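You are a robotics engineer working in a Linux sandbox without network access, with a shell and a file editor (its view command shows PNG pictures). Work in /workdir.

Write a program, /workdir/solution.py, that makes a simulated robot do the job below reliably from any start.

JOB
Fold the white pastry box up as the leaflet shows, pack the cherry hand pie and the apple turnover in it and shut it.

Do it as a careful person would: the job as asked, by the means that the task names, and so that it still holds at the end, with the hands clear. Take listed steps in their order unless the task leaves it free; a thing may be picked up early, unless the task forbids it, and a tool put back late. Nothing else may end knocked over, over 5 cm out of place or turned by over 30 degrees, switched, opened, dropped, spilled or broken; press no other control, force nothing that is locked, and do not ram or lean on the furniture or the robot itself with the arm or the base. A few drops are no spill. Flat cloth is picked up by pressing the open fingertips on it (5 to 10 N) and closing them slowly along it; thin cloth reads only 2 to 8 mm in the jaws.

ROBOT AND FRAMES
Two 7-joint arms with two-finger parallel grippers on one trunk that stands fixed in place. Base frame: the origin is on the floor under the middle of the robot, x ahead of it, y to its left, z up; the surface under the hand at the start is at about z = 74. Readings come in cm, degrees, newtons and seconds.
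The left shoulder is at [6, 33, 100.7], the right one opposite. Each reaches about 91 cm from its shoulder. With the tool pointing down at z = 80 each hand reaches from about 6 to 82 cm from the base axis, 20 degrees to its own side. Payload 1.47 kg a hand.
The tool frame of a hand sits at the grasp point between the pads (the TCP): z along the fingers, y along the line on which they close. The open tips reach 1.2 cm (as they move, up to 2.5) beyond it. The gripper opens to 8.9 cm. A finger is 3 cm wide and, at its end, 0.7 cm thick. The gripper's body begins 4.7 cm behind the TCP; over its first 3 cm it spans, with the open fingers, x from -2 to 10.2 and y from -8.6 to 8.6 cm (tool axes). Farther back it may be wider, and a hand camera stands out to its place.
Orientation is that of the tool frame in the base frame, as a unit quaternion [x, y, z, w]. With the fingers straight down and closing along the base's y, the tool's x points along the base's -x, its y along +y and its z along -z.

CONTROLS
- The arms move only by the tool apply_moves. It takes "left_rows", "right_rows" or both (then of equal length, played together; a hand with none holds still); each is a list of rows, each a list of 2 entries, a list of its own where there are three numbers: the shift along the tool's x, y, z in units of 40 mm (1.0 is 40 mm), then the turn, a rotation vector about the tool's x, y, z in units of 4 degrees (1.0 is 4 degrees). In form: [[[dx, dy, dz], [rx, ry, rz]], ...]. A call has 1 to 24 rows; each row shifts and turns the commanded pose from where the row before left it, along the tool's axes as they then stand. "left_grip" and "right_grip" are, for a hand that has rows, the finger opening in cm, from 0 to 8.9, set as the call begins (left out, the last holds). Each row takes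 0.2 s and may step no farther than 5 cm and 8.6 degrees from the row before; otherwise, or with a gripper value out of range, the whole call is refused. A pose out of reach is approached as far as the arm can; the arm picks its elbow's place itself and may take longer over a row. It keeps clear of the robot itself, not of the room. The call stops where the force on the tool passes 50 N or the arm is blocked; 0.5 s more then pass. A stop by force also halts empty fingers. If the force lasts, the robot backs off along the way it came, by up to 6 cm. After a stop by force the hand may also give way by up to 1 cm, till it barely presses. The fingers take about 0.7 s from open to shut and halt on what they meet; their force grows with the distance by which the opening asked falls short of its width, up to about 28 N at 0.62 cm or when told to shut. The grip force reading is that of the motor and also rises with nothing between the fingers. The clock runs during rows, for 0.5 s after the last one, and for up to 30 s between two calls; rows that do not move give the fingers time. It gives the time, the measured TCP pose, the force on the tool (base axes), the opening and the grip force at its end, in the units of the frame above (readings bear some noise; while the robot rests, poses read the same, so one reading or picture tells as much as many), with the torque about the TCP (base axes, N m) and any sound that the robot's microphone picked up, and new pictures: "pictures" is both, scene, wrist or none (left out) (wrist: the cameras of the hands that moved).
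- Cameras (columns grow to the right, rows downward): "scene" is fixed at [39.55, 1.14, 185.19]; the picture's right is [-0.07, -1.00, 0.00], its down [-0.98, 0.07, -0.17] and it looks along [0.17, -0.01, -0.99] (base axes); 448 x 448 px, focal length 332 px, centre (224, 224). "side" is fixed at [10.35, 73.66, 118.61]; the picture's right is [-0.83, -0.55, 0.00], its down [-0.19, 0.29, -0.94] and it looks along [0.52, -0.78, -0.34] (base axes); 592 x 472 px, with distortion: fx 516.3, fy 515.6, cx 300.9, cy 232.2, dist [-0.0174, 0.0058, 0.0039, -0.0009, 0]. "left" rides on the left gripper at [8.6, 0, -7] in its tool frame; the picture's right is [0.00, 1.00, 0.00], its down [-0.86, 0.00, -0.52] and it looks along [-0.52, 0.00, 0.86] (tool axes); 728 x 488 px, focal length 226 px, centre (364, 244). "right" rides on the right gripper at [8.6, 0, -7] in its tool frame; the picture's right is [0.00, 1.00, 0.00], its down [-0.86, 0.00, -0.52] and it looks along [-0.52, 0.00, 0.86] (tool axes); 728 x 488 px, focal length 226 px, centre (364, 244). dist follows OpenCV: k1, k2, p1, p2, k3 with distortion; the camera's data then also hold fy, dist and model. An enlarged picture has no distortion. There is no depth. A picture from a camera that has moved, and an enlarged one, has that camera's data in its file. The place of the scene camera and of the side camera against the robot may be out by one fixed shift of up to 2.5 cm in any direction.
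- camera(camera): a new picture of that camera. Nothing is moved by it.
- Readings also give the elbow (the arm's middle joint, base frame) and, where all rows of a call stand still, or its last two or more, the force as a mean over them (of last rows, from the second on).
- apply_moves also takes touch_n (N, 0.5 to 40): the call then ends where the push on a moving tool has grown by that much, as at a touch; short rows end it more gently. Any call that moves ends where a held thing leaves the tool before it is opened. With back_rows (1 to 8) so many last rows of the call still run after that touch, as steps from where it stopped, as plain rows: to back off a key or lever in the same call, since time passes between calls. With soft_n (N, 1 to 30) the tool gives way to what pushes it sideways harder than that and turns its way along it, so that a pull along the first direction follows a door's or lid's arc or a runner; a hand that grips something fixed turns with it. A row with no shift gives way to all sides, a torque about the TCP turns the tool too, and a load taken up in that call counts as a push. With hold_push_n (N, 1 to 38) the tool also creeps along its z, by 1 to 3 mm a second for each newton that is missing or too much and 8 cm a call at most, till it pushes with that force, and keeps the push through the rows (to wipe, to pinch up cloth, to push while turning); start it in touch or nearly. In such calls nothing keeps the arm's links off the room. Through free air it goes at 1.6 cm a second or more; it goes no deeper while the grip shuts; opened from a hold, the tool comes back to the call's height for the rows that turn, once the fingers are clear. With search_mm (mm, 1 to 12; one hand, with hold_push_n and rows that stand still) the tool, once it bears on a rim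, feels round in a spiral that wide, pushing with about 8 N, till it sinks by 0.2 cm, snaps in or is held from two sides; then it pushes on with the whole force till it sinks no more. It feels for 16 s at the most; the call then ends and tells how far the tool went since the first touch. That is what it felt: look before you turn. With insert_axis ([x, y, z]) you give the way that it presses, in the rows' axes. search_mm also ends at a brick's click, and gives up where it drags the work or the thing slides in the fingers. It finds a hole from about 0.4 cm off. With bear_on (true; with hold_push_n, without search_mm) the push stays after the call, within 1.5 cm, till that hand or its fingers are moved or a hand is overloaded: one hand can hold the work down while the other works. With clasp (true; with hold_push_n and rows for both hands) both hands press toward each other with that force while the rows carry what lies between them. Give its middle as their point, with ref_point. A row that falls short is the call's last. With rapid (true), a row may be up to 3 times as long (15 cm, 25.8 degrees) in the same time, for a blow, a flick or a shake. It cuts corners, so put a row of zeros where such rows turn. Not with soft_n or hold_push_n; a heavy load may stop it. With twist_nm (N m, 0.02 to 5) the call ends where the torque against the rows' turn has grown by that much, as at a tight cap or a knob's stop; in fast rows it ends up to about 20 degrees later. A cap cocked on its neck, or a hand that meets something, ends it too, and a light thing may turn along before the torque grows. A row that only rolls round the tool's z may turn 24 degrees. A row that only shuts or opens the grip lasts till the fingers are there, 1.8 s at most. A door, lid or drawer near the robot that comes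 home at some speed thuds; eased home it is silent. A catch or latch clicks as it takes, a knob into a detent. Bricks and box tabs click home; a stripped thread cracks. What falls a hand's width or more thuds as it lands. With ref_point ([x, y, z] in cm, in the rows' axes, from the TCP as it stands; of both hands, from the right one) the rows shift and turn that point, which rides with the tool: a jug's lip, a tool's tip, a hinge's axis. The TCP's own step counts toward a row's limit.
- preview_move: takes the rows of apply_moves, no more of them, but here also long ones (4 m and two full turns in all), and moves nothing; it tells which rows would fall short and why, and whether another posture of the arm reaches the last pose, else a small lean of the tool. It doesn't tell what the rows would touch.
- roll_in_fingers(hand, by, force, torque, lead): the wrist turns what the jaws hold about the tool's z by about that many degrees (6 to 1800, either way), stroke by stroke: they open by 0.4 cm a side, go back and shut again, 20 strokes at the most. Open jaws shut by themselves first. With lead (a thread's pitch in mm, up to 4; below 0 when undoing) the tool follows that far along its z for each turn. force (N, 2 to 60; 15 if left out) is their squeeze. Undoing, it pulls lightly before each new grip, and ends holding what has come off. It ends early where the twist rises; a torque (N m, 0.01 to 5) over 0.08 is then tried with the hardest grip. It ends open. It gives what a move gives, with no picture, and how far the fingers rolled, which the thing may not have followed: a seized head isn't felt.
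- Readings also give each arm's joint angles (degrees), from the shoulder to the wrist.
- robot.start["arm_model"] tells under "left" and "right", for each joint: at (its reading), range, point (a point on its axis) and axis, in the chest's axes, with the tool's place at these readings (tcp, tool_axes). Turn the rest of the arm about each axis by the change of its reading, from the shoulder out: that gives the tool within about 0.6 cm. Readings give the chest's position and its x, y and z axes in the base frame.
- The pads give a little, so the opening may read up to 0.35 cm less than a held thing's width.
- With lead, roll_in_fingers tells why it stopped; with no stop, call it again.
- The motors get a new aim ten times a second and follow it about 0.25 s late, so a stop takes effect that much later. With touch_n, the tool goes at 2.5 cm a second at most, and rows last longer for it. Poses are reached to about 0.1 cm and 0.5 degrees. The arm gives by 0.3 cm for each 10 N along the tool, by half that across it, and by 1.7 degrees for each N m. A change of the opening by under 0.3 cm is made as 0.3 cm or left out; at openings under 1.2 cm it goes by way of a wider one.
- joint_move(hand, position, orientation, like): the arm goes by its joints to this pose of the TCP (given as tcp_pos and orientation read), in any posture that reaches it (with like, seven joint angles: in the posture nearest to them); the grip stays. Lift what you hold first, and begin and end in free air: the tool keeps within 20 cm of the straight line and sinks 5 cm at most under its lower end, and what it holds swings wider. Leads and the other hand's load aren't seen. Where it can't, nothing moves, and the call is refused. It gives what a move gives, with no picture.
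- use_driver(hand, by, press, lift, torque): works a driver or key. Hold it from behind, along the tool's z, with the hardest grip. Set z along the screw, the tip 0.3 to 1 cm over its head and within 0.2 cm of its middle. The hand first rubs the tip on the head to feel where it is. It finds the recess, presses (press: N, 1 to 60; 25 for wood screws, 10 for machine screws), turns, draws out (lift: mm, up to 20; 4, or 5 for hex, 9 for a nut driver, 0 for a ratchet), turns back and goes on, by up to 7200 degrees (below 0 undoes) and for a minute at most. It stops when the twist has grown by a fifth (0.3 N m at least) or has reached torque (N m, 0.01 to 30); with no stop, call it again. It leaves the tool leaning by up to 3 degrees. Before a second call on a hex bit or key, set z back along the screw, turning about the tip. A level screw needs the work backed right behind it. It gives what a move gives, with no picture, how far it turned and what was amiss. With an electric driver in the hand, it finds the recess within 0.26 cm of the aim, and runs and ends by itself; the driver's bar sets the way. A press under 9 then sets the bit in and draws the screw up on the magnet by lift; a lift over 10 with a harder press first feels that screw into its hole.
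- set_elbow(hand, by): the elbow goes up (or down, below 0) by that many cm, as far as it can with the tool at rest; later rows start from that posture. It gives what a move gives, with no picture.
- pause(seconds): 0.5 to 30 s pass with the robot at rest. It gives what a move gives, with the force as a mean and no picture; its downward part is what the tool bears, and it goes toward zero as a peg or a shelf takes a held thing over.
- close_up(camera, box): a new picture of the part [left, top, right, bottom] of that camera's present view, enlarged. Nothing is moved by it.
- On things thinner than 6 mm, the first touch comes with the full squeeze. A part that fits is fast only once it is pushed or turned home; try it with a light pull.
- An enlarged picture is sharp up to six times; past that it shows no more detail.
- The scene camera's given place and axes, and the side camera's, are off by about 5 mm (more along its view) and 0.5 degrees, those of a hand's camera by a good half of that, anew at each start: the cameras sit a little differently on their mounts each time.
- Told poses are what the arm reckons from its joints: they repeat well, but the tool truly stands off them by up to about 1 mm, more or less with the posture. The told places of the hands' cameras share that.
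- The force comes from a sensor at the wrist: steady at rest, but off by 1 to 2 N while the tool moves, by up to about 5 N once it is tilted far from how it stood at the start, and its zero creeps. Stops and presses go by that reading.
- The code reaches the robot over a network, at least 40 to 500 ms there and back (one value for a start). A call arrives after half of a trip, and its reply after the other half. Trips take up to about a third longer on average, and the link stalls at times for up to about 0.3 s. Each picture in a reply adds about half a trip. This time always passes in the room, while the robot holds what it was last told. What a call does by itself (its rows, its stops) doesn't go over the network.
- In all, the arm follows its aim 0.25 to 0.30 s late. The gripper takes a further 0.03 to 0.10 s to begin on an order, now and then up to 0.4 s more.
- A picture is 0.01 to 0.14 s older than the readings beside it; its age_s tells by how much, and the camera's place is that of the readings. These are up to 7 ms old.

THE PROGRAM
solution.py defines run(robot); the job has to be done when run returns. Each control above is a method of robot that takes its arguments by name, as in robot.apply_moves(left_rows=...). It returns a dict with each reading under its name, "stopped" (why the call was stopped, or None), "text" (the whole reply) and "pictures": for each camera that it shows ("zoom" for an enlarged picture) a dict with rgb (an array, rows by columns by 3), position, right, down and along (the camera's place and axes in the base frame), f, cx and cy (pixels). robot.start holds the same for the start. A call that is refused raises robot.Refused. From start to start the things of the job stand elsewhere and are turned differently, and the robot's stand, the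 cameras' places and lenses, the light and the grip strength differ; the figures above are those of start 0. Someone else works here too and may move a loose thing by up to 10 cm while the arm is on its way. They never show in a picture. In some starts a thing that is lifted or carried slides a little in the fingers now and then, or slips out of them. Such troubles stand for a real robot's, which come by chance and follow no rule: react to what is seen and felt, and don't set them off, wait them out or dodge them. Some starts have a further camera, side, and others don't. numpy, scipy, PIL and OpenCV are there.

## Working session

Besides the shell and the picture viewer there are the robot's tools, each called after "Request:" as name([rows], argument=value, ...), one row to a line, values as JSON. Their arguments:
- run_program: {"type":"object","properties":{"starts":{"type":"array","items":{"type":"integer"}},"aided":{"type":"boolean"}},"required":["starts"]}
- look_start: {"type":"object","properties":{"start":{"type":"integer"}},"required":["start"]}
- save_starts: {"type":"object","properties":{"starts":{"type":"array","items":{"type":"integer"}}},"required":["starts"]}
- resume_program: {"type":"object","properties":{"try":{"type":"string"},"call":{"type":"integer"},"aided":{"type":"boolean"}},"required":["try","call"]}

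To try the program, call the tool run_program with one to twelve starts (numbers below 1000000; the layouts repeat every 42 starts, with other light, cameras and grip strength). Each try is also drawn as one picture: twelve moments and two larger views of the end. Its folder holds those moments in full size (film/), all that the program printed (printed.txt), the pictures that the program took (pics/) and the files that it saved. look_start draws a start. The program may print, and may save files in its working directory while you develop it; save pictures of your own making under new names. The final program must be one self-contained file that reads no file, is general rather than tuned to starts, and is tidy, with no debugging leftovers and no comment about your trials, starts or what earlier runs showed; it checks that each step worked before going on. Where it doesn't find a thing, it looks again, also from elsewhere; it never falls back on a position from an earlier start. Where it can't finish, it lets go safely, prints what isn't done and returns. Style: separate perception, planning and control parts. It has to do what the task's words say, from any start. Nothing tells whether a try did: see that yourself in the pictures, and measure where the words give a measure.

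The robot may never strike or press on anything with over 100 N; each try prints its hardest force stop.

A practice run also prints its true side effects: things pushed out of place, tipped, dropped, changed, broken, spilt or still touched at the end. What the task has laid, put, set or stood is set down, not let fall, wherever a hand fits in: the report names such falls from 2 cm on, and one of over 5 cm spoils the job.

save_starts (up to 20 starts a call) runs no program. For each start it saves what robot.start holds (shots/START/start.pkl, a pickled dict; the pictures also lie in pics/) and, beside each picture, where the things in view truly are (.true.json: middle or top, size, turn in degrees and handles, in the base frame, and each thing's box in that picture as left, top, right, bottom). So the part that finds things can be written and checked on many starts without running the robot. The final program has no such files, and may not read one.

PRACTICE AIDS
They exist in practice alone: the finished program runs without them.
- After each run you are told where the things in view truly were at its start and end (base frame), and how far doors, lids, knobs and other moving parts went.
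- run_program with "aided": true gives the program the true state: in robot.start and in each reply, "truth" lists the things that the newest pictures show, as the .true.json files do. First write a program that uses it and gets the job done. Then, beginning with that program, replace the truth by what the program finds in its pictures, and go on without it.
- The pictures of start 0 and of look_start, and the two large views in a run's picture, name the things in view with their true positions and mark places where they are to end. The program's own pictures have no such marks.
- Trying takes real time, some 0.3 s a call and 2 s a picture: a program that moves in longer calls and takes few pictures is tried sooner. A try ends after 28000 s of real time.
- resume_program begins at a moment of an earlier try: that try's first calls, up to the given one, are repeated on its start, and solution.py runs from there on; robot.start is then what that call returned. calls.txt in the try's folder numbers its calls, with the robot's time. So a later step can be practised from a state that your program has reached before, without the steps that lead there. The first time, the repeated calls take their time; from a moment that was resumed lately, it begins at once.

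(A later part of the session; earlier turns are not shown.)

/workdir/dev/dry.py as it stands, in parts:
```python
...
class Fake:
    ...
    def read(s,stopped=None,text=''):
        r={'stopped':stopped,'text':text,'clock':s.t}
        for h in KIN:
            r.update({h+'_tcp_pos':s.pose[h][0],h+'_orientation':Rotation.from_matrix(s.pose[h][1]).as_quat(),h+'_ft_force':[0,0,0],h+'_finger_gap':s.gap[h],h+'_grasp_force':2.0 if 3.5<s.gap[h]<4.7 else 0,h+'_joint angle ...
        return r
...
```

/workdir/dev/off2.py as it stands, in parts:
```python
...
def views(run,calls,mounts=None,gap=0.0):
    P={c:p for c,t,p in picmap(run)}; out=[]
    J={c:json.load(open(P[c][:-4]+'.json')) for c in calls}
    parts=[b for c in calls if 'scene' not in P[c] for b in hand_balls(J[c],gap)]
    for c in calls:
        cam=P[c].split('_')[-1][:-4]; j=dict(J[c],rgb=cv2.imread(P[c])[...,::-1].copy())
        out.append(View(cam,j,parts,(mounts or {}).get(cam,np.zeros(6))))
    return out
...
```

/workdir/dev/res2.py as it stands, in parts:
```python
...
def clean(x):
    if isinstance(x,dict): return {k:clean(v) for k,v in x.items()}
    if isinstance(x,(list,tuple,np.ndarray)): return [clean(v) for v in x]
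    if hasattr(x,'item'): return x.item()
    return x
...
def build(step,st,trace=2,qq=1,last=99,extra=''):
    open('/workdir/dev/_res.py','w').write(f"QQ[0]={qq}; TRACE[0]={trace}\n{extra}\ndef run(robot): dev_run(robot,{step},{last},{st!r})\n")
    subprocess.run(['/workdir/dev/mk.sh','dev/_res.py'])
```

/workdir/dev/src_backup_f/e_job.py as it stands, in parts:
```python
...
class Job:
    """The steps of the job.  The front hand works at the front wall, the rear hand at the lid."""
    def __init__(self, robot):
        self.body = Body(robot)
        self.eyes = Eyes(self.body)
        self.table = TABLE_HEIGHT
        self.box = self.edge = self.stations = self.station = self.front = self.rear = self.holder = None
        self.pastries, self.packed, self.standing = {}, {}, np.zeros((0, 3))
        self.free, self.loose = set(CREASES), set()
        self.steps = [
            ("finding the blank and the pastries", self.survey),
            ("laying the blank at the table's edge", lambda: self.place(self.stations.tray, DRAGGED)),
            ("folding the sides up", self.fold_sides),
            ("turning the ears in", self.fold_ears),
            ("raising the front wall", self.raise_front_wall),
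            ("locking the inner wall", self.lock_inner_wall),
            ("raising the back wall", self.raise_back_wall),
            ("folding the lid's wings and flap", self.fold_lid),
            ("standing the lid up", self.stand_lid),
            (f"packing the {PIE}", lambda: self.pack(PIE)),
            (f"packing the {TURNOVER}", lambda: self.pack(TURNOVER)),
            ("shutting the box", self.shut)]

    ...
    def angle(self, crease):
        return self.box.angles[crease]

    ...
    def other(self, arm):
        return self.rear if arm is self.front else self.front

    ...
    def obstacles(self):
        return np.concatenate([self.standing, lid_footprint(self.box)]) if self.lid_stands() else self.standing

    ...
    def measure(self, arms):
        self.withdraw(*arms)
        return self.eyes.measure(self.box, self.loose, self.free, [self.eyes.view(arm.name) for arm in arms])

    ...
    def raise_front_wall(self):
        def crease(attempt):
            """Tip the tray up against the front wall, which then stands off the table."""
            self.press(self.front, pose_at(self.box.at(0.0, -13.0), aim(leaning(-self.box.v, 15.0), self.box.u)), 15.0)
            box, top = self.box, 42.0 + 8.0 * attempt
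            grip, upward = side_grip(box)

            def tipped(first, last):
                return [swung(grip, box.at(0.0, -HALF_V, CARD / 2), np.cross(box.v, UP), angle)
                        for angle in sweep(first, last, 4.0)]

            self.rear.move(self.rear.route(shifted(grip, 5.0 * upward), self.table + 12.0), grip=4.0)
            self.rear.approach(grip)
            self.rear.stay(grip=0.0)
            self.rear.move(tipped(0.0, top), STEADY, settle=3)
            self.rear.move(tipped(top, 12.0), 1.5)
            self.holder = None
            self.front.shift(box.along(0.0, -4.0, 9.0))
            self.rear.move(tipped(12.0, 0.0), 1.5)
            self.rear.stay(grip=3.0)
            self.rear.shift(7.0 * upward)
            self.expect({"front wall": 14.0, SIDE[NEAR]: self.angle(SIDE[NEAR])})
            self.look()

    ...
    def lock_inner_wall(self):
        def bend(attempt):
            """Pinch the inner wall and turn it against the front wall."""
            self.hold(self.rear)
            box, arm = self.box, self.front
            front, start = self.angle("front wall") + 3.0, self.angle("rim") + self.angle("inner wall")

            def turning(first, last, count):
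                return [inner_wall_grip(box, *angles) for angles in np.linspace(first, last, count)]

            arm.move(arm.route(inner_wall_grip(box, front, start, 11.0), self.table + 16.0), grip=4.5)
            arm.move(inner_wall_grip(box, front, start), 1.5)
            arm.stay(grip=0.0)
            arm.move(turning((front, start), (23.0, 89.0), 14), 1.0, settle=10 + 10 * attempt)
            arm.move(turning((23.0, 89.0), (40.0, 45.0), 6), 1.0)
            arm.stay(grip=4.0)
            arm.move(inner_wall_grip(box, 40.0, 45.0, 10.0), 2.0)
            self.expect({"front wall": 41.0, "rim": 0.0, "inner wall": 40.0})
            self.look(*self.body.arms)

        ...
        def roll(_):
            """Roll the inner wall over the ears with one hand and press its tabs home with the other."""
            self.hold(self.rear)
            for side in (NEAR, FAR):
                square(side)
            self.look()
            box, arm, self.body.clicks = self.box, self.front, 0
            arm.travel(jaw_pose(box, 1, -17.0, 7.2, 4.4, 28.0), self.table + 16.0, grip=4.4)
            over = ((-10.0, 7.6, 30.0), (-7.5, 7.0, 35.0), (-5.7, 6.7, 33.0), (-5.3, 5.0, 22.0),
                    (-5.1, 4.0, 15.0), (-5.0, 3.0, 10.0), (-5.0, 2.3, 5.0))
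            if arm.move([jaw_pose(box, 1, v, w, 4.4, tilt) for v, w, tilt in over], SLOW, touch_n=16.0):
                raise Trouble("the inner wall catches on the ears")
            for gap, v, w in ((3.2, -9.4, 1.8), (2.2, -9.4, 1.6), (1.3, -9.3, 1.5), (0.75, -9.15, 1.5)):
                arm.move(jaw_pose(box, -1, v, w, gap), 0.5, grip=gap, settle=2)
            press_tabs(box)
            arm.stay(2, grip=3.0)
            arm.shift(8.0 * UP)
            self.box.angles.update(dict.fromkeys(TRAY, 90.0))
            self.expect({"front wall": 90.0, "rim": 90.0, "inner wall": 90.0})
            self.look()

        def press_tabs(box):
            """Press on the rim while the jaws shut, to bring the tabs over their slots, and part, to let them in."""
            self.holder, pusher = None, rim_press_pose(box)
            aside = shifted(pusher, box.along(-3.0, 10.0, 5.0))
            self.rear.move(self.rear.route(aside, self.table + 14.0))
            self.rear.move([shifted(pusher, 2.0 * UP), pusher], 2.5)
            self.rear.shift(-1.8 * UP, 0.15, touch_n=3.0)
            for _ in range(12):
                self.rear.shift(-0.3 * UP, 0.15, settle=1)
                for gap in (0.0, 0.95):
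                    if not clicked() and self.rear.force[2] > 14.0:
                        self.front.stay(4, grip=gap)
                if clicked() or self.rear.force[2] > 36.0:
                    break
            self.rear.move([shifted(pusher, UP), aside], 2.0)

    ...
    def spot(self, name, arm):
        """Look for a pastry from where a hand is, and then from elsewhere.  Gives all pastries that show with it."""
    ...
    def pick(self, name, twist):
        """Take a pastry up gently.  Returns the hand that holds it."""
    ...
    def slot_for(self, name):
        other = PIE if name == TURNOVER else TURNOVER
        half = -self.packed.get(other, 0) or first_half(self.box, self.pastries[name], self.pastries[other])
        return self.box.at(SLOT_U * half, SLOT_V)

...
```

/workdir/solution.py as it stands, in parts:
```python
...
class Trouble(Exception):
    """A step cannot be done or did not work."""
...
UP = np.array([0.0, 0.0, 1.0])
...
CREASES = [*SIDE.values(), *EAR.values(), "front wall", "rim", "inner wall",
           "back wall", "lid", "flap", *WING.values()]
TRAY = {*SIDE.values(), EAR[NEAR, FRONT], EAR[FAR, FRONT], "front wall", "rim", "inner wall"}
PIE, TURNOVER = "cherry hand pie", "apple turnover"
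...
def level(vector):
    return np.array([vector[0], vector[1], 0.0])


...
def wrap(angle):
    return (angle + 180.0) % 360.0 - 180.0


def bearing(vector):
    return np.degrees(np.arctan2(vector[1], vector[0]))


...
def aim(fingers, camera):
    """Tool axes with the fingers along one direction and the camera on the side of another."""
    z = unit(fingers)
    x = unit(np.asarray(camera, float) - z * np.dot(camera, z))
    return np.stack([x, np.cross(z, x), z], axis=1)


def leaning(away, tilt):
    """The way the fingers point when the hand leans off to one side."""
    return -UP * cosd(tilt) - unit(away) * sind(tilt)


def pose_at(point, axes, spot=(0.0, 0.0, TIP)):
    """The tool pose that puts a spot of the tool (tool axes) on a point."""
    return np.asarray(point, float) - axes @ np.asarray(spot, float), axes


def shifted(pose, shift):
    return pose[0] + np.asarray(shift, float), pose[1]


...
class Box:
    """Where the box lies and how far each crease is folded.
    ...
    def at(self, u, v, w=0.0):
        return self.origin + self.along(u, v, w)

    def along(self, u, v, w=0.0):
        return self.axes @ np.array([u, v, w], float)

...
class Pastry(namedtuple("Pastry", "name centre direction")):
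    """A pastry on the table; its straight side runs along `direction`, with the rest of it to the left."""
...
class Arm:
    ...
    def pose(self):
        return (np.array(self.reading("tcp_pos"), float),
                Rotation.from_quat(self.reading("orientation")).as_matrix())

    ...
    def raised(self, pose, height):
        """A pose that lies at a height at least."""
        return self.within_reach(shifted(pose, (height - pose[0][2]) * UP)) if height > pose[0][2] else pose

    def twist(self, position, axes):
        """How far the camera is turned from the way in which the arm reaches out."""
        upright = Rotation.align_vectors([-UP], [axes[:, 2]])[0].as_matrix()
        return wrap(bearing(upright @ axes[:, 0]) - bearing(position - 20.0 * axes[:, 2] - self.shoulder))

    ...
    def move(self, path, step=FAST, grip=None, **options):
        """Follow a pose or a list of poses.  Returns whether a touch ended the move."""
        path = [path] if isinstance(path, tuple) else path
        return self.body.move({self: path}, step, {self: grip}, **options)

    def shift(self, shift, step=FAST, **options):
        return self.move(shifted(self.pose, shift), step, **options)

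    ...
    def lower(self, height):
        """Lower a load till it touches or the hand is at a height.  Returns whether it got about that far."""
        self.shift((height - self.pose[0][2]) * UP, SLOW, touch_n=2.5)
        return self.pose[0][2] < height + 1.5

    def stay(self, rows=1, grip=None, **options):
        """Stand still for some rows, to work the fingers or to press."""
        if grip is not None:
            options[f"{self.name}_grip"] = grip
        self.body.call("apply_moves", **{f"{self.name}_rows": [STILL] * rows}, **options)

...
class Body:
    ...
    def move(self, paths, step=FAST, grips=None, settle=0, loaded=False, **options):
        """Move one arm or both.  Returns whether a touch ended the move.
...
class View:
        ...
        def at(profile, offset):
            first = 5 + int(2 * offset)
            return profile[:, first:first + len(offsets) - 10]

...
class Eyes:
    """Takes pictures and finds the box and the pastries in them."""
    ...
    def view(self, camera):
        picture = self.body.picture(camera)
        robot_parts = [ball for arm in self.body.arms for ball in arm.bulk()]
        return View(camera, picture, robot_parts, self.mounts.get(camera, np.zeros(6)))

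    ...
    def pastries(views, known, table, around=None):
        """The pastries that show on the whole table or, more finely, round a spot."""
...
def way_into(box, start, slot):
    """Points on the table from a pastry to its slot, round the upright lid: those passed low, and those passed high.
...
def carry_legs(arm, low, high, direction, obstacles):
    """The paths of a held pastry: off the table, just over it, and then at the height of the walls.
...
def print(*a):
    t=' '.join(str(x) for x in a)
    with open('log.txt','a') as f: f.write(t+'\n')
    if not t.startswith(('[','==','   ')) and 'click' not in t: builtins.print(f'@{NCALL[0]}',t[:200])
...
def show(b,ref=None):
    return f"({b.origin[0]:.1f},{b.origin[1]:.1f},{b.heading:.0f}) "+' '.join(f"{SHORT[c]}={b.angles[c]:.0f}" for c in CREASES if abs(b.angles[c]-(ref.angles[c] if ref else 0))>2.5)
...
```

```bash
cd /workdir; ls -d runs/07*start28; for r in runs/07*start28; do if [ -f $r/log.txt ]; then echo "== $r"; sed -n '/^== 9/,/^== 11/p' $r/log.txt | grep -E "gap [345]\.[0-9]+/|^== |pastries" | sed -E 's/ +([0-9]+) ([FR]) tip \[([^]]*)\] f \[[^]]*\] gap ([0-9.\/]+) .*/\4/; s/^\[[0-9]+\] pastries/\nP/' | tr '\n' ' ' | sed 's/==/\n  /g' | cut -c1-900; echo; fi; done; awk '$1>=408 && $1<=418' runs/080_start40/calls.txt | tr '\n' ' '
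```

```text
runs/071_start28
runs/072_start28
runs/073_start28
runs/074_start28
runs/075_start28
runs/076_start28
runs/077_start28
== runs/071_start28

   9 packing the cherry hand pie @338  P c [71.9 33.7] -9 err 0.3 -0 5.81/0.0 5.54/0.2 5.19/0.0 4.91/0.4 4.68/1.2 4.64/1.2 4.52/0.4 4.10/1.9 4.10/2.7 4.10/1.9 4.10/2.2 4.10/2.7 4.10/2.3 4.10/2.3 5.07/0.2 5.07/0.0  P c [ 42.9 -10.7] -95 err 0.3 -4 
   10 packing the apple turnover @368  P a [ 63.3 -32.5] 146 err 0.2 -0 5.81/0.1 5.50/0.0 5.19/0.0 4.84/1.0 4.88/1.7 4.72/3.5 4.68/2.3 4.60/8.6 4.45/7.9 4.25/0.1 3.98/0.0 4.95/0.1 4.95/0.1  P a [ 63.3 -32.5] 146 err 0.3 -0  P a [ 63.3 -32.5] 146 err 0.3 -0 5.77/0.1 5.50/0.1 5.15/0.1 4.91/0.9 4.52/15.8 4.64/5.7 4.64/0.1 4.33/0.1 5.30/0.1 5.30/0.0  P a [ 63.3 -32.7] 146 err 0.2 -0  P a [ 63.2 -32.7] 146 err 0.2 -0 5.77/0.0 5.50/0.0 5.15/0.1 4.91/0.6 4.37/5.8 4.68/1.2 4.25/4.1 4.29/4.7 4.25/4.3 4.25/4.0 4.25/3.7 4.25/3.7 4.25/3.9 5.19/0.1 5.19/0.1  P c [ 42.8 -10.6] -95 err 0.3 -4 a [ 35.8 -10.2] 86 err 0.2 -3 
   11 shutting the box @445 

== runs/077_start28

408 916.5 s apply_moves 409 920.8 s apply_moves 410 922.2 s apply_moves 411 923.4 s apply_moves 412 924.6 s apply_moves 413 925.7 s apply_moves 414 926.9 s apply_moves 415 928.9 s apply_moves 416 930.6 s apply_moves 417 931.8 s apply_moves 418 937.3 s apply_moves 
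```

```bash
cd /workdir; python3 - <<'E'
p='src/e_job.py'; s=open(p).read()
def rep(a,b):
    global s
    assert s.count(a)==1,a
    s=s.replace(a,b)
rep("pose_at(self.box.at(0.0, -13.0), aim(leaning(-self.box.v, 15.0), self.box.u)), 15.0)","pose_at(self.box.at(0.0, -13.0), aim(leaning(-self.box.v, 22.0), self.box.u)), 15.0)")
rep("""            box, arm, self.body.clicks = self.box, self.front, 0
""","""            box, arm = self.box, self.front
            if self.angle("front wall") < 60.0:
                self.body.clicks = 0
""")
rep("aside = shifted(pusher, box.along(-3.0, 10.0, 5.0))","aside = shifted(pusher, box.along(-3.0, 10.0, 9.0))")
open(p,'w').write(s)
E
grep "^== 1" runs/080_start40/log.txt | head -1; awk '$1>=416 && $1<=422' runs/080_start40/calls.txt | tr '\n' ' '
cat > /tmp/mkres.py <<'E'
exec(open('/workdir/dev/res2.py').read())
import pickle
S=pickle.load(open('/workdir/runs/080_start40/states.pkl','rb'))[10]
run='078_start40'
M={k:np.array(v) for k,v in S['mounts'].items()}
b=Eyes.measure(Box(*S['box']),{'back wall','lid'},set(CREASES)-TRAY,views(run,[400,401],M)); print(show(b))
P=Eyes.pastries(views(run,[408],M,7.2),{},74.0,np.array([72.,-32.,74.])); print(P)
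S['box']=(b.origin,b.heading,b.angles); S['call']=417; S['pastries'][TURNOVER]=(P[TURNOVER].centre,P[TURNOVER].direction)
extra='''
def _exp(self,name):
    if name!=TURNOVER: return
    arm=self.body.right; box=self.box
    def rep(tag):
        st=self.body.readings.get('stopped'); g,q=arm.gap,arm.squeeze
        self.eyes.view('right'); t=TRUTH[TURNOVER]; pos,axes=arm.pose
        print(f"[{NCALL[0]}] {tag} pic {NPIC[0]} gap {g:.2f}/{q:.1f} then {arm.gap:.2f}/{arm.squeeze:.1f} true z {t['centre'][2]} tilt {t.get('tilt')} in tool {(np.array(t['centre'])-pos)@axes} yaw {wrap(t['yaw']-bearing(axes[:,0])):.0f} fresh {TURNOVER in FRESH} {st or ''}")
    rep('closed'); start=arm.pose
    legs=carry_legs(arm,*way_into(box,arm.pose[0],self.slot_for(name)),-box.v,self.obstacles())
    for leg in legs[:2]:
        arm.move(leg,2.0); rep('leg')
    arm.stay(2); rep('still')
    for k in range(9):
        arm.lower(start[0][2]); arm.stay(2,grip=arm.gap+1.0)
        self.pastries[name]=Pastry(name,level(arm.pose[0])+self.table*UP,arm.pose[1][:,0])
        arm.move(arm.raised(arm.pose,start[0][2]+11.0),2.5); rep('released')
        self.pastries.update(self.spot(name,arm))
        arm=self.pick(name,lambda hand: hand.twist(*hand.pose)); start=arm.pose; rep('closed')
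        arm.shift(1.2*UP,2.0); rep('lifted')
        arm.shift(np.array([3.5,-2.0,0.0]),2.0); rep('moved')
        arm.shift(5.8*UP,2.0); rep('high')
    arm.stay(3,grip=arm.gap+1.0); rep('dropped')
    raise Trouble('end')
Job.pack=_exp
'''
build(10,clean(S),trace=1,qq=0,extra=extra)
E
python3 /tmp/mkres.py; tail -c 600 solution.py
```

```text
== 1 laying the blank at the table's edge @21 edge 36.5 table 74.00
416 930.6 s apply_moves 417 931.8 s apply_moves 418 937.3 s apply_moves 419 940.1 s apply_moves 420 941.1 s set_elbow 421 944.1 s apply_moves 422 947.5 s apply_moves (48.1,-1.8,90.8) NBE=91 FBE=93 BW=42 LID=39 FL=57 NW=96 FWG=89
{'apple turnover': Pastry(name='apple turnover', centre=array([ 72.5, -32.2,  74. ]), direction=array([-0.9, -0.5,  0. ]))}
91097516, 'packed': {'cherry hand pie': 1.0}, 'holder': None, 'pastries': {'cherry hand pie': [[51.83999999999997, -2.440000000000032, 74.0], [0.06279051952931353, 0.9980267284282716, 0.0]], 'apple turnover': [[72.51999999999997, -32.20000000000003, 74.0], [-0.8607420270039439, -0.5090414157503709, 0.0]]}, 'mounts': {'left': [-0.04243808932935275, -0.13892349785849978, -0.43390077486953377, 0.013687469177601002, -0.20997995960689145, 0.3468324097158622], 'right': [-0.2725310489939114, 0.10029502710904294, -0.15016452092764476, -0.12815925732248673, -0.14617677080763505, 0.3598521805155321]}})
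```

Request:
resume_program(try="078_start40", call=417, aided=true)

```text
start 40: the program ran to its end; ended at 1218 s after 224 calls; force stops 0; side effects: pie apple was dropped, not set down; apple turnover was let fall 7 cm into its place; picture: runs/081_start40/film.png
truly, at the start (base frame, cm): white pastry box middle [63.6, -3.7, 74.1], turned 35.0 degrees; cherry hand pie middle [74.2, 30.4, 75.0], turned 90.0 degrees; white pastry box inside top [63.5, -3.6, 74.2], turned 35.0 degrees; apple turnover middle [75.6, -32.0, 75.0], turned -165.0 degrees
truly, at the end (base frame, cm): white pastry box middle [48.0, -1.8, 74.1], turned 1.0 degrees; cherry hand pie middle [51.7, -2.5, 75.2], turned 91.0 degrees; white pastry box inside top [48.0, -1.7, 74.2], turned 1.0 degrees; apple turnover middle [77.9, -35.5, 75.0], turned 69.0 degrees; white pastry box lid flap middle [47.8, 12.2, 96.4], turned to 57.9 degrees (shut 90.0, open 0.0); white pastry box lid middle [47.8, 12.5, 86.4], turned to 35.1 degrees (shut 90.0, open 0.0); white pastry box right front ear middle [54.4, -10.4, 76.8], turned to 89.6 degrees (shut 90.0, open 0.0); cake flour bag middle [97.4, -51.7, 82.5], turned -83.0 degrees; white pastry box left lid wing middle [39.3, 10.3, 87.2], turned to 95.1 degrees (shut 90.0, open 0.0); white pastry box wall top middle [48.2, -10.5, 79.5], turned to 85.5 degrees (shut 90.0, open 0.0); white pastry box right lid wing middle [56.4, 10.6, 87.2], turned to 95.8 degrees (shut 90.0, open 0.0); white pastry box front wall middle [48.2, -10.8, 76.8], turned to 89.5 degrees (shut 90.0, open 0.0); white pastry box inner wall middle [48.2, -10.3, 76.9], turned to 93.7 degrees (shut 90.0, open 0.0); white pastry box right side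 middle [57.2, -1.6, 76.8], turned to 89.1 degrees (shut 90.0, open 0.0); white pastry box left front ear middle [42.0, -10.6, 76.7], turned to 89.6 degrees (shut 90.0, open 0.0)
truly, parts that move: white pastry box lid flap turns from 90 (shut) to 0 (open) degrees: 0 at the start, 0 to 110.2 on the way, 57.9 at the end; white pastry box lid turns from 90 (shut) to 0 (open) degrees: 0 at the start, -2.3 to 68.6 on the way, 35.1 at the end; white pastry box right lid wing turns from 90 (shut) to 0 (open) degrees: 0 at the start, 0 to 172 on the way, 95.8 at the end; white pastry box left front ear turns from 90 (shut) to 0 (open) degrees: -0 at the start, -78.1 to 148.1 on the way, 89.6 at the end; white pastry box left lid wing turns from 90 (shut) to 0 (open) degrees: 0 at the start, 0 to 171.9 on the way, 95.1 at the end; white pastry box left side turns from 90 (shut) to 0 (open) degrees: 0 at the start, -0.1 to 164.4 on the way, 91.2 at the end; white pastry box back wall turns from 90 (shut) to 0 (open) degrees: -0 at the start, -0 to 90.5 on the way, 44.9 at the end; white pastry box left back ear turns from 90 (shut) to 0 (open) degrees: 0 at the start, -82 to 167.6 on the way, 93.1 at the end
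@641 STOPPED end
```

```bash
cd /workdir; grep -E "^\[[0-9]+\] (closed|leg|still|released|lifted|moved|high|dropped)|!!" runs/081_start40/log.txt | cut -c1-190; ls runs/081_start40/pics | wc -l
```

```text
[418] closed pic 1 gap 4.75/2.4 then 4.75/2.4 true z 75.0 tilt 0 in tool [-0.2 -0.   1.5] yaw 180 fresh True 
[420] leg pic 2 gap 4.75/2.7 then 4.75/2.7 true z 76.2 tilt 0 in tool [-0.1 -0.   1.4] yaw 180 fresh True 
[423] leg pic 3 gap 4.75/2.8 then 4.75/2.8 true z 76.3 tilt 0 in tool [-0.1  0.1  1.4] yaw -180 fresh True 
[425] still pic 4 gap 4.75/2.5 then 4.75/2.5 true z 76.3 tilt 0 in tool [-0.   0.   1.4] yaw -180 fresh True 
[429] released pic 5 gap 5.71/0.0 then 5.71/0.0 true z 75.0 tilt 0 in tool [-0.1  0.1 12.6] yaw -180 fresh True 
[442] closed pic 8 gap 4.72/3.2 then 4.72/3.2 true z 75.0 tilt 0 in tool [-0.3  0.   1.5] yaw -180 fresh True 
[444] lifted pic 9 gap 4.72/2.9 then 4.72/2.9 true z 76.1 tilt 0 in tool [-0.2  0.1  1.5] yaw -180 fresh True 
[447] moved pic 10 gap 4.69/2.5 then 4.69/2.5 true z 76.0 tilt 3 in tool [-0.3  0.1  1.6] yaw -180 fresh True 
[449] high pic 11 gap 4.69/2.3 then 4.69/2.3 true z 81.8 tilt 3 in tool [-0.2  0.1  1.7] yaw -180 fresh True 
[453] released pic 12 gap 5.68/0.1 then 5.68/0.1 true z 75.0 tilt 0 in tool [-0.4  0.1 12.5] yaw -180 fresh True 
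[466] closed pic 15 gap 4.75/2.7 then 4.75/2.7 true z 75.0 tilt 0 in tool [-0.2  0.   1.5] yaw -180 fresh True 
[468] lifted pic 16 gap 4.72/3.0 then 4.72/3.0 true z 76.2 tilt 0 in tool [-0.1  0.   1.4] yaw -180 fresh True 
[470] moved pic 17 gap 4.72/2.9 then 4.72/2.9 true z 76.2 tilt 0 in tool [-0.1  0.1  1.5] yaw -180 fresh True 
[472] high pic 18 gap 4.72/2.4 then 4.72/2.4 true z 82.0 tilt 0 in tool [-0.1  0.   1.5] yaw -180 fresh True 
[476] released pic 19 gap 5.71/0.0 then 5.71/0.0 true z 75.0 tilt 0 in tool [-0.2  0.  12.5] yaw -180 fresh True 
[489] closed pic 22 gap 4.75/4.1 then 4.75/4.1 true z 75.0 tilt 0 in tool [-0.2  0.1  1.4] yaw -180 fresh True stopped in row 5 (right hand): the held thing left the tool; the commanded pose
[491] lifted pic 23 gap 4.75/3.1 then 4.75/3.1 true z 76.2 tilt 0 in tool [-0.2  0.   1.4] yaw -180 fresh True 
[493] moved pic 24 gap 4.75/2.3 then 4.75/2.3 true z 76.2 tilt 0 in tool [-0.1  0.1  1.4] yaw -180 fresh True 
[495] high pic 25 gap 4.75/2.9 then 4.75/2.9 true z 82.0 tilt 0 in tool [-0.1 -0.   1.4] yaw -180 fresh True 
[499] released pic 26 gap 5.71/0.0 then 5.71/0.0 true z 75.0 tilt 0 in tool [-0.2  0.1 12.4] yaw -180 fresh True 
[512] closed pic 29 gap 4.85/5.0 then 4.85/5.0 true z 75.0 tilt 0 in tool [-0.3  0.   1.4] yaw -180 fresh True stopped in row 5 (right hand): the held thing left the tool; the commanded pose
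[514] lifted pic 30 gap 4.75/3.0 then 4.75/3.0 true z 76.2 tilt 0 in tool [-0.3  0.   1.4] yaw -180 fresh True 
[516] moved pic 31 gap 4.75/2.7 then 4.75/2.7 true z 76.1 tilt 0 in tool [-0.3  0.   1.5] yaw -180 fresh True 
[518] high pic 32 gap 4.75/2.4 then 4.75/2.4 true z 81.9 tilt 0 in tool [-0.3  0.   1.5] yaw -180 fresh True 
[522] released pic 33 gap 5.71/0.1 then 5.71/0.1 true z 75.0 tilt 0 in tool [-0.3 -0.  12.4] yaw -180 fresh True 
[536] closed pic 36 gap 4.85/4.6 then 4.85/4.6 true z 75.0 tilt 0 in tool [-0.1  0.1  1.4] yaw -180 fresh True stopped in row 5 (right hand): the held thing left the tool; the commanded pose
[538] lifted pic 37 gap 4.75/2.5 then 4.75/2.5 true z 76.2 tilt 0 in tool [-0.2  0.   1.4] yaw -180 fresh True 
[540] moved pic 38 gap 4.75/2.1 then 4.75/2.1 true z 76.2 tilt 0 in tool [-0.1  0.   1.4] yaw -180 fresh True 
[542] high pic 39 gap 4.65/0.0 then 4.65/0.0 true z 75.0 tilt 0 in tool [-0.3 -0.8  8.4] yaw 165 fresh True 
[547] released pic 40 gap 5.61/0.0 then 5.61/0.0 true z 75.0 tilt 0 in tool [-0.2 -0.9 12.4] yaw 165 fresh True 
[560] closed pic 43 gap 4.75/1.9 then 4.75/1.9 true z 75.0 tilt 0 in tool [-0.2  0.   1.4] yaw -179 fresh True 
[562] lifted pic 44 gap 4.75/2.7 then 4.75/2.7 true z 76.2 tilt 0 in tool [-0.2 -0.1  1.3] yaw -179 fresh True 
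[564] moved pic 45 gap 4.75/2.8 then 4.75/2.8 true z 76.1 tilt 0 in tool [-0.2  0.   1.5] yaw -179 fresh True 
[566] high pic 46 gap 4.75/2.6 then 4.75/2.6 true z 82.0 tilt 0 in tool [-0.2  0.   1.3] yaw -179 fresh True 
[570] released pic 47 gap 5.71/0.1 then 5.71/0.1 true z 75.0 tilt 0 in tool [-0.3  0.  12.3] yaw -180 fresh True 
[583] closed pic 50 gap 4.72/3.0 then 4.72/3.0 true z 75.0 tilt 0 in tool [0.  0.1 1.5] yaw -179 fresh True 
[585] lifted pic 51 gap 4.72/3.1 then 4.72/3.1 true z 76.1 tilt 0 in tool [-0.1 -0.   1.5] yaw -179 fresh True 
[587] moved pic 52 gap 4.72/2.4 then 4.72/2.4 true z 76.1 tilt 0 in tool [0.  0.1 1.6] yaw -179 fresh True 
[589] high pic 53 gap 4.72/2.7 then 4.72/2.7 true z 81.9 tilt 0 in tool [-0.1  0.   1.5] yaw -179 fresh True 
[593] released pic 54 gap 5.68/0.0 then 5.68/0.0 true z 75.0 tilt 0 in tool [-0.1  0.1 12.4] yaw -179 fresh True 
[606] closed pic 57 gap 4.72/2.9 then 4.72/2.9 true z 75.0 tilt 0 in tool [-0.3  0.   1.5] yaw -180 fresh True 
[608] lifted pic 58 gap 4.72/3.1 then 4.72/3.1 true z 76.1 tilt 0 in tool [-0.3  0.   1.4] yaw -180 fresh True 
[610] moved pic 59 gap 4.72/2.7 then 4.72/2.7 true z 76.1 tilt 0 in tool [-0.2  0.1  1.5] yaw -180 fresh True 
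[612] high pic 60 gap 4.72/2.9 then 4.72/2.9 true z 81.9 tilt 0 in tool [-0.3  0.1  1.5] yaw -180 fresh True 
[616] released pic 61 gap 5.68/0.0 then 5.68/0.0 true z 75.0 tilt 0 in tool [-0.6 -1.3 12.4] yaw -180 fresh True 
[629] closed pic 64 gap 4.72/2.7 then 4.72/2.7 true z 75.0 tilt 0 in tool [-0.2  0.   1.4] yaw -180 fresh True 
[631] lifted pic 65 gap 4.72/3.1 then 4.72/3.1 true z 76.0 tilt 0 in tool [-0.2  0.   1.5] yaw -180 fresh True 
[633] moved pic 66 gap 4.72/3.0 then 4.72/3.0 true z 76.1 tilt 0 in tool [-0.2  0.1  1.4] yaw -180 fresh True 
[635] high pic 67 gap 4.72/3.2 then 4.72/3.2 true z 81.9 tilt 0 in tool [-0.2  0.1  1.4] yaw -180 fresh True 
[637] dropped pic 68 gap 5.68/0.1 then 5.68/0.1 true z 75.0 tilt 0 in tool [-0.1  0.2  8.3] yaw 173 fresh True 
136
```

```bash
cd /workdir; python3 - <<'E'
p='src/e_job.py'; s=open(p).read()
a='''            """Roll the inner wall over the ears with one hand and press its tabs home with the other."""
'''
b='''            """Roll the inner wall over the ears with one hand and press its tabs home with the other.

            Tabs that are home do not click twice, so clicks count on for as long as the wall stays up.
            """
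'''
assert s.count(a)==1
open(p,'w').write(s.replace(a,b))
E
cat src/*.py > solution.py; python3 -m py_compile solution.py; python3 -m pyflakes solution.py 2>&1 | head; awk 'length>120' solution.py | wc -l; diff dev/solution_078.py solution.py
```

```text
python3.13: No module named pyflakes
0
918,919c918,923
<         """Learn how the hands' cameras sit from views of the flat blank.  Gives the blank if all views agree."""
<         mounts = {camera: np.zeros(6) for camera in self.mounts}
---
>         """Learn how the hands' cameras sit from views of the flat blank.  Gives the blank if all views agree.
> 
>         All views together fix the blank's heading.  Each camera is then fitted by itself,
>         as the two arms reckon their places a little differently.
>         """
>         mounts, flat = {camera: np.zeros(6) for camera in self.mounts}, [0.01] * len(CREASES)
921d924
<         doubt = np.array([2.0, 2.0, 4.0, *[0.01] * len(CREASES)])
923,925c926,934
<         blank = refine(blank, state_of(blank), doubt, views, (12.0, 9.0, 6.0, 4.0, 3.0, 3.0, 2.0, 2.0), mounts)
<         if min(judge(blank, [view])[1] for view in views) < 0.65:
<             return None
---
>         blank = refine(blank, state_of(blank), np.array([2.0, 2.0, 4.0, *flat]), views,
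>                        (12.0, 9.0, 6.0, 4.0, 3.0, 3.0, 2.0, 2.0), mounts)
>         for camera in self.mounts:
>             own, mount = [view for view in views if view.camera == camera], {camera: mounts[camera]}
>             seen = refine(blank, state_of(blank), np.array([0.15, 0.15, 0.02, *flat]), own,
>                           (6.0, 6.0, 4.0, 3.0, 3.0, 2.0, 2.0), mount)
>             if min(judge(seen, [view])[1] for view in own) < 0.6:
>                 return None
>             mounts.update(mount)
1644c1653
<             self.press(self.front, pose_at(self.box.at(0.0, -13.0), aim(leaning(-self.box.v, 15.0), self.box.u)), 15.0)
---
>             self.press(self.front, pose_at(self.box.at(0.0, -13.0), aim(leaning(-self.box.v, 22.0), self.box.u)), 15.0)
1706c1715,1718
<             """Roll the inner wall over the ears with one hand and press its tabs home with the other."""
---
>             """Roll the inner wall over the ears with one hand and press its tabs home with the other.
> 
>             Tabs that are home do not click twice, so clicks count on for as long as the wall stays up.
>             """
1711c1723,1725
<             box, arm, self.body.clicks = self.box, self.front, 0
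---
>             box, arm = self.box, self.front
>             if self.angle("front wall") < 60.0:
>                 self.body.clicks = 0
1729c1743
<             aside = shifted(pusher, box.along(-3.0, 10.0, 5.0))
---
>             aside = shifted(pusher, box.along(-3.0, 10.0, 9.0))
```

Request:
run_program(starts=[420,421,422,423,424,425,426,427,428,429,430,431])

```text
start 420: the program ran to its end; ended at 1021 s after 417 calls; force stops 0; side effects: none; picture: runs/082_start420/film.png
truly, at the start (base frame, cm): white pastry box middle [57.7, -13.8, 74.1], turned 58.0 degrees; cherry hand pie middle [71.8, 32.7, 75.0], turned -139.0 degrees; white pastry box inside top [57.6, -13.7, 74.2], turned 58.0 degrees; apple turnover middle [54.7, -45.5, 75.0], turned 65.0 degrees
truly, at the end (base frame, cm): white pastry box middle [48.6, -1.9, 74.1], turned 0.0 degrees; cherry hand pie middle [52.1, -2.5, 75.2], turned -90.0 degrees; white pastry box inside top [48.6, -1.8, 74.2], turned 0.0 degrees; apple turnover middle [44.9, -2.4, 75.2], turned 90.0 degrees; white pastry box wall top middle [48.5, -10.6, 79.5], turned to 85.7 degrees (shut 90.0, open 0.0); white pastry box back wall middle [48.6, 7.2, 76.8], turned to 87.9 degrees (shut 90.0, open 0.0); white pastry box front wall middle [48.5, -10.9, 76.8], turned to 89.5 degrees (shut 90.0, open 0.0); white pastry box inner wall middle [48.5, -10.4, 76.9], turned to 93.5 degrees (shut 90.0, open 0.0); white pastry box left back ear middle [42.4, 6.8, 76.7], turned to 90.9 degrees (shut 90.0, open 0.0); white pastry box lid flap middle [48.5, -10.0, 76.9], turned to 86.8 degrees (shut 90.0, open 0.0); white pastry box left front ear middle [42.4, -10.6, 76.7], turned to 89.6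 degrees (shut 90.0, open 0.0); white pastry box right back ear middle [54.8, 6.8, 76.7], turned to 90.8 degrees (shut 90.0, open 0.0); white pastry box right front ear middle [54.6, -10.7, 76.7], turned to 89.6 degrees (shut 90.0, open 0.0); white pastry box lid middle [48.6, -1.3, 79.4], turned to 93.1 degrees (shut 90.0, open 0.0); white pastry box left lid wing middle [40.0, -1.6, 77.2], turned to 94.3 degrees (shut 90.0, open 0.0); white pastry box left side middle [39.5, -1.8, 76.8], turned to 91.2 degrees (shut 90.0, open 0.0)
truly, parts that move: white pastry box left side turns from 90 (shut) to 0 (open) degrees: 0 at the start, 0 to 164.3 on the way, 91.2 at the end; white pastry box left back ear turns from 90 (shut) to 0 (open) degrees: 0 at the start, -81.7 to 167.8 on the way, 90.9 at the end; white pastry box left front ear turns from 90 (shut) to 0 (open) degrees: -0 at the start, -77.6 to 147.8 on the way, 89.6 at the end; white pastry box left lid wing turns from 90 (shut) to 0 (open) degrees: 0 at the start, 0 to 170 on the way, 94.3 at the end; white pastry box back wall turns from 90 (shut) to 0 (open) degrees: 0 at the start, -0.1 to 90.5 on the way, 87.9 at the end; white pastry box right lid wing turns from 90 (shut) to 0 (open) degrees: 0 at the start, 0 to 171.8 on the way, 95.4 at the end; white pastry box front wall turns from 90 (shut) to 0 (open) degrees: -0 at the start, -0 to 90.6 on the way, 89.5 at the end; white pastry box lid flap turns from 90 (shut) to 0 (open) degrees: -0 at the start, -0 to 109.8 on the way, 86.8 at the end
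The box is folded, packed and shut.

start 421: the program ran to its end; ended at 587 s after 221 calls; force stops 0; side effects: none; picture: runs/082_start421/film.png
truly, at the start (base frame, cm): white pastry box middle [65.2, -17.5, 74.1], turned 24.0 degrees; cherry hand pie middle [74.0, 20.2, 75.0], turned 173.0 degrees; white pastry box inside top [65.2, -17.4, 74.2], turned 24.0 degrees; apple turnover middle [85.3, -36.7, 75.0], turned -117.0 degrees; white pastry box lid flap middle [51.2, 13.3, 74.1], turned to 0.0 degrees (shut 90.0, open 0.0); white pastry box lid middle [55.7, 3.4, 74.1], turned to 0.0 degrees (shut 90.0, open 0.0); white pastry box left lid wing middle [45.6, -0.8, 74.1], turned to 0.0 degrees (shut 90.0, open 0.0); white pastry box right lid wing middle [65.5, 8.2, 74.1], turned to 0.0 degrees (shut 90.0, open 0.0); white pastry box back wall middle [60.4, -6.9, 74.1], turned to -0.0 degrees (shut 90.0, open 0.0); white pastry box left back ear middle [49.7, -11.8, 74.1], turned to 0.0 degrees (shut 90.0, open 0.0); white pastry box right back ear middle [71.2, -2.1, 74.1], turned to 0.0 degrees (shut 90.0, open 0.0); white pastry box left front ear middle [59.3, -33.0, 74.1], turned to -0.0 degrees (shut 90.0, open 0.0); white pastry box left side middle [54.5, -22.4, 74.1], turned to 0.0 degrees (shut 90.0, open 0.0); white pastry box right side middle [76.0, -12.7, 74.1], turned to 0.0 degrees (shut 90.0, open 0.0); white pastry box front wall middle [70.0, -28.2, 74.1], turned to -0.0 degrees (shut 90.0, open 0.0); white pastry box wall top middle [71.3, -30.9, 74.1], turned to -0.0 degrees (shut 90.0, open 0.0)
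truly, at the end (base frame, cm): white pastry box middle [47.1, -34.7, 74.1], turned -34.0 degrees; cherry hand pie middle [74.0, 20.2, 75.0], turned 173.0 degrees; white pastry box inside top [47.1, -34.6, 74.2], turned -34.0 degrees; apple turnover middle [85.3, -36.7, 75.0], turned -117.0 degrees; white pastry box left back ear middle [47.1, -23.5, 76.8], turned to 77.4 degrees (shut 90.0, open 0.0); white pastry box left side middle [39.5, -29.6, 76.8], turned to 89.4 degrees (shut 90.0, open 0.0); white pastry box inner wall middle [41.4, -43.2, 79.7], turned to 79.2 degrees (shut 90.0, open 0.0); white pastry box right back ear middle [57.4, -30.7, 76.8], turned to 81.0 degrees (shut 90.0, open 0.0); white pastry box left front ear middle [37.0, -38.6, 76.8], turned to 87.3 degrees (shut 90.0, open 0.0); white pastry box wall top middle [40.0, -45.2, 78.4], turned to 28.7 degrees (shut 90.0, open 0.0); white pastry box right side middle [54.6, -39.9, 76.8], turned to 89.0 degrees (shut 90.0, open 0.0); white pastry box back wall middle [53.6, -25.1, 74.2], turned to 1.2 degrees (shut 90.0, open 0.0); white pastry box front wall middle [41.0, -43.6, 76.1], turned to 48.8 degrees (shut 90.0, open 0.0); white pastry box right front ear middle [47.2, -45.6, 76.8], turned to 87.0 degrees (shut 90.0, open 0.0); white pastry box left lid wing middle [51.1, -9.3, 74.2], turned to 0.9 degrees (shut 90.0, open 0.0); white pastry box lid middle [59.9, -15.7, 74.2], turned to -1.5 degrees (shut 90.0, open 0.0)
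truly, parts that move: white pastry box lid flap turns from 90 (shut) to 0 (open) degrees: 0 at the start, 0 to 0.4 on the way, 0.3 at the end; white pastry box lid turns from 90 (shut) to 0 (open) degrees: 0 at the start, -2.1 to 6.5 on the way, -1.5 at the end; white pastry box left lid wing turns from 90 (shut) to 0 (open) degrees: 0 at the start, 0 to 0.9 on the way, 0.9 at the end; white pastry box right lid wing turns from 90 (shut) to 0 (open) degrees: 0 at the start, 0 to 1.4 on the way, 1.2 at the end; white pastry box back wall turns from 90 (shut) to 0 (open) degrees: -0 at the start, -0 to 17.8 on the way, 1.2 at the end; white pastry box left back ear turns from 90 (shut) to 0 (open) degrees: 0 at the start, -80.9 to 143.2 on the way, 77.4 at the end; white pastry box right back ear turns from 90 (shut) to 0 (open) degrees: 0 at the start, -75.9 to 149.5 on the way, 81 at the end; white pastry box left front ear turns from 90 (shut) to 0 (open) degrees: -0 at the start, -77.1 to 143.8 on the way, 87.3 at the end
Trying again, as the left hand did not get where it was sent.
Stopped, as the box is not to be seen. Not done: locking the inner wall; raising the back wall; folding the lid's wings and flap; standing the lid up; packing the cherry hand pie; packing the apple turnover; shutting the box.

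start 422: the program ran to its end; ended at 1014 s after 429 calls; force stops 0; side effects: none; picture: runs/082_start422/film.png
truly, at the start (base frame, cm): white pastry box middle [54.3, -4.6, 74.1], turned 180.0 degrees; cherry hand pie middle [88.2, 31.3, 75.0], turned -24.0 degrees; white pastry box inside top [54.3, -4.7, 74.2], turned 180.0 degrees; apple turnover middle [65.3, -50.1, 75.0], turned 3.0 degrees
truly, at the end (base frame, cm): white pastry box middle [52.0, -2.1, 74.1], turned 176.0 degrees; cherry hand pie middle [48.5, -1.2, 75.2], turned 86.0 degrees; white pastry box inside top [52.0, -2.3, 74.2], turned 176.0 degrees; apple turnover middle [55.7, -1.6, 75.2], turned 86.0 degrees; white pastry box wall top middle [52.6, 6.6, 79.5], turned to 85.7 degrees (shut 90.0, open 0.0); white pastry box back wall middle [51.3, -11.2, 76.8], turned to 87.8 degrees (shut 90.0, open 0.0); white pastry box front wall middle [52.6, 6.8, 76.8], turned to 89.5 degrees (shut 90.0, open 0.0); white pastry box inner wall middle [52.6, 6.3, 76.9], turned to 93.5 degrees (shut 90.0, open 0.0); white pastry box lid flap middle [52.6, 6.0, 77.1], turned to 87.3 degrees (shut 90.0, open 0.0); white pastry box right back ear middle [45.2, -10.4, 76.7], turned to 89.6 degrees (shut 90.0, open 0.0); white pastry box right front ear middle [46.5, 7.0, 76.7], turned to 89.6 degrees (shut 90.0, open 0.0); white pastry box left back ear middle [57.6, -11.3, 76.8], turned to 89.6 degrees (shut 90.0, open 0.0); white pastry box left front ear middle [58.8, 6.1, 76.8], turned to 89.6 degrees (shut 90.0, open 0.0); white pastry box lid middle [51.9, -2.7, 79.4], turned to 92.6 degrees (shut 90.0, open 0.0); white pastry box right lid wing middle [43.4, -1.7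, 77.3], turned to 95.4 degrees (shut 90.0, open 0.0); white pastry box right side middle [43.0, -1.5, 76.8], turned to 91.2 degrees (shut 90.0, open 0.0)
truly, parts that move: white pastry box right lid wing turns from 90 (shut) to 0 (open) degrees: 0 at the start, 0 to 172 on the way, 95.4 at the end; white pastry box lid turns from 90 (shut) to 0 (open) degrees: 0 at the start, -3.5 to 92.6 on the way, 92.6 at the end; white pastry box right back ear turns from 90 (shut) to 0 (open) degrees: 0 at the start, -81.8 to 163.2 on the way, 89.6 at the end; white pastry box lid flap turns from 90 (shut) to 0 (open) degrees: 0 at the start, 0 to 110 on the way, 87.3 at the end; white pastry box back wall turns from 90 (shut) to 0 (open) degrees: -0 at the start, -0 to 90.5 on the way, 87.8 at the end; white pastry box left lid wing turns from 90 (shut) to 0 (open) degrees: 0 at the start, 0 to 171.8 on the way, 95 at the end; white pastry box inner wall turns from 90 (shut) to 0 (open) degrees: -0 at the start, -0.4 to 138.5 on the way, 93.5 at the end; white pastry box right side turns from 90 (shut) to 0 (open) degrees: -0 at the start, -0 to 164.3 on the way, 91.2 at the end
The box is folded, packed and shut.

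start 423: the program ran to its end; ended at 1069 s after 504 calls; force stops 0; side effects: none; picture: runs/082_start423/film.png
truly, at the start (base frame, cm): white pastry box middle [64.0, -7.8, 74.1], turned 13.0 degrees; cherry hand pie middle [62.7, 39.3, 75.0], turned 47.0 degrees; white pastry box inside top [64.0, -7.6, 74.2], turned 13.0 degrees; apple turnover middle [86.2, -29.6, 75.0], turned 160.0 degrees; white pastry box left lid wing middle [48.2, 12.6, 74.1], turned to 0.0 degrees (shut 90.0, open 0.0); white pastry box lid flap middle [56.4, 25.2, 74.1], turned to 0.0 degrees (shut 90.0, open 0.0); white pastry box lid middle [58.9, 14.6, 74.1], turned to 0.0 degrees (shut 90.0, open 0.0); white pastry box left back ear middle [49.9, 0.9, 74.1], turned to 0.0 degrees (shut 90.0, open 0.0); white pastry box back wall middle [61.4, 3.6, 74.1], turned to -0.0 degrees (shut 90.0, open 0.0); white pastry box right lid wing middle [69.4, 17.4, 74.1], turned to 0.0 degrees (shut 90.0, open 0.0); white pastry box left side middle [52.5, -10.4, 74.1], turned to 0.0 degrees (shut 90.0, open 0.0)
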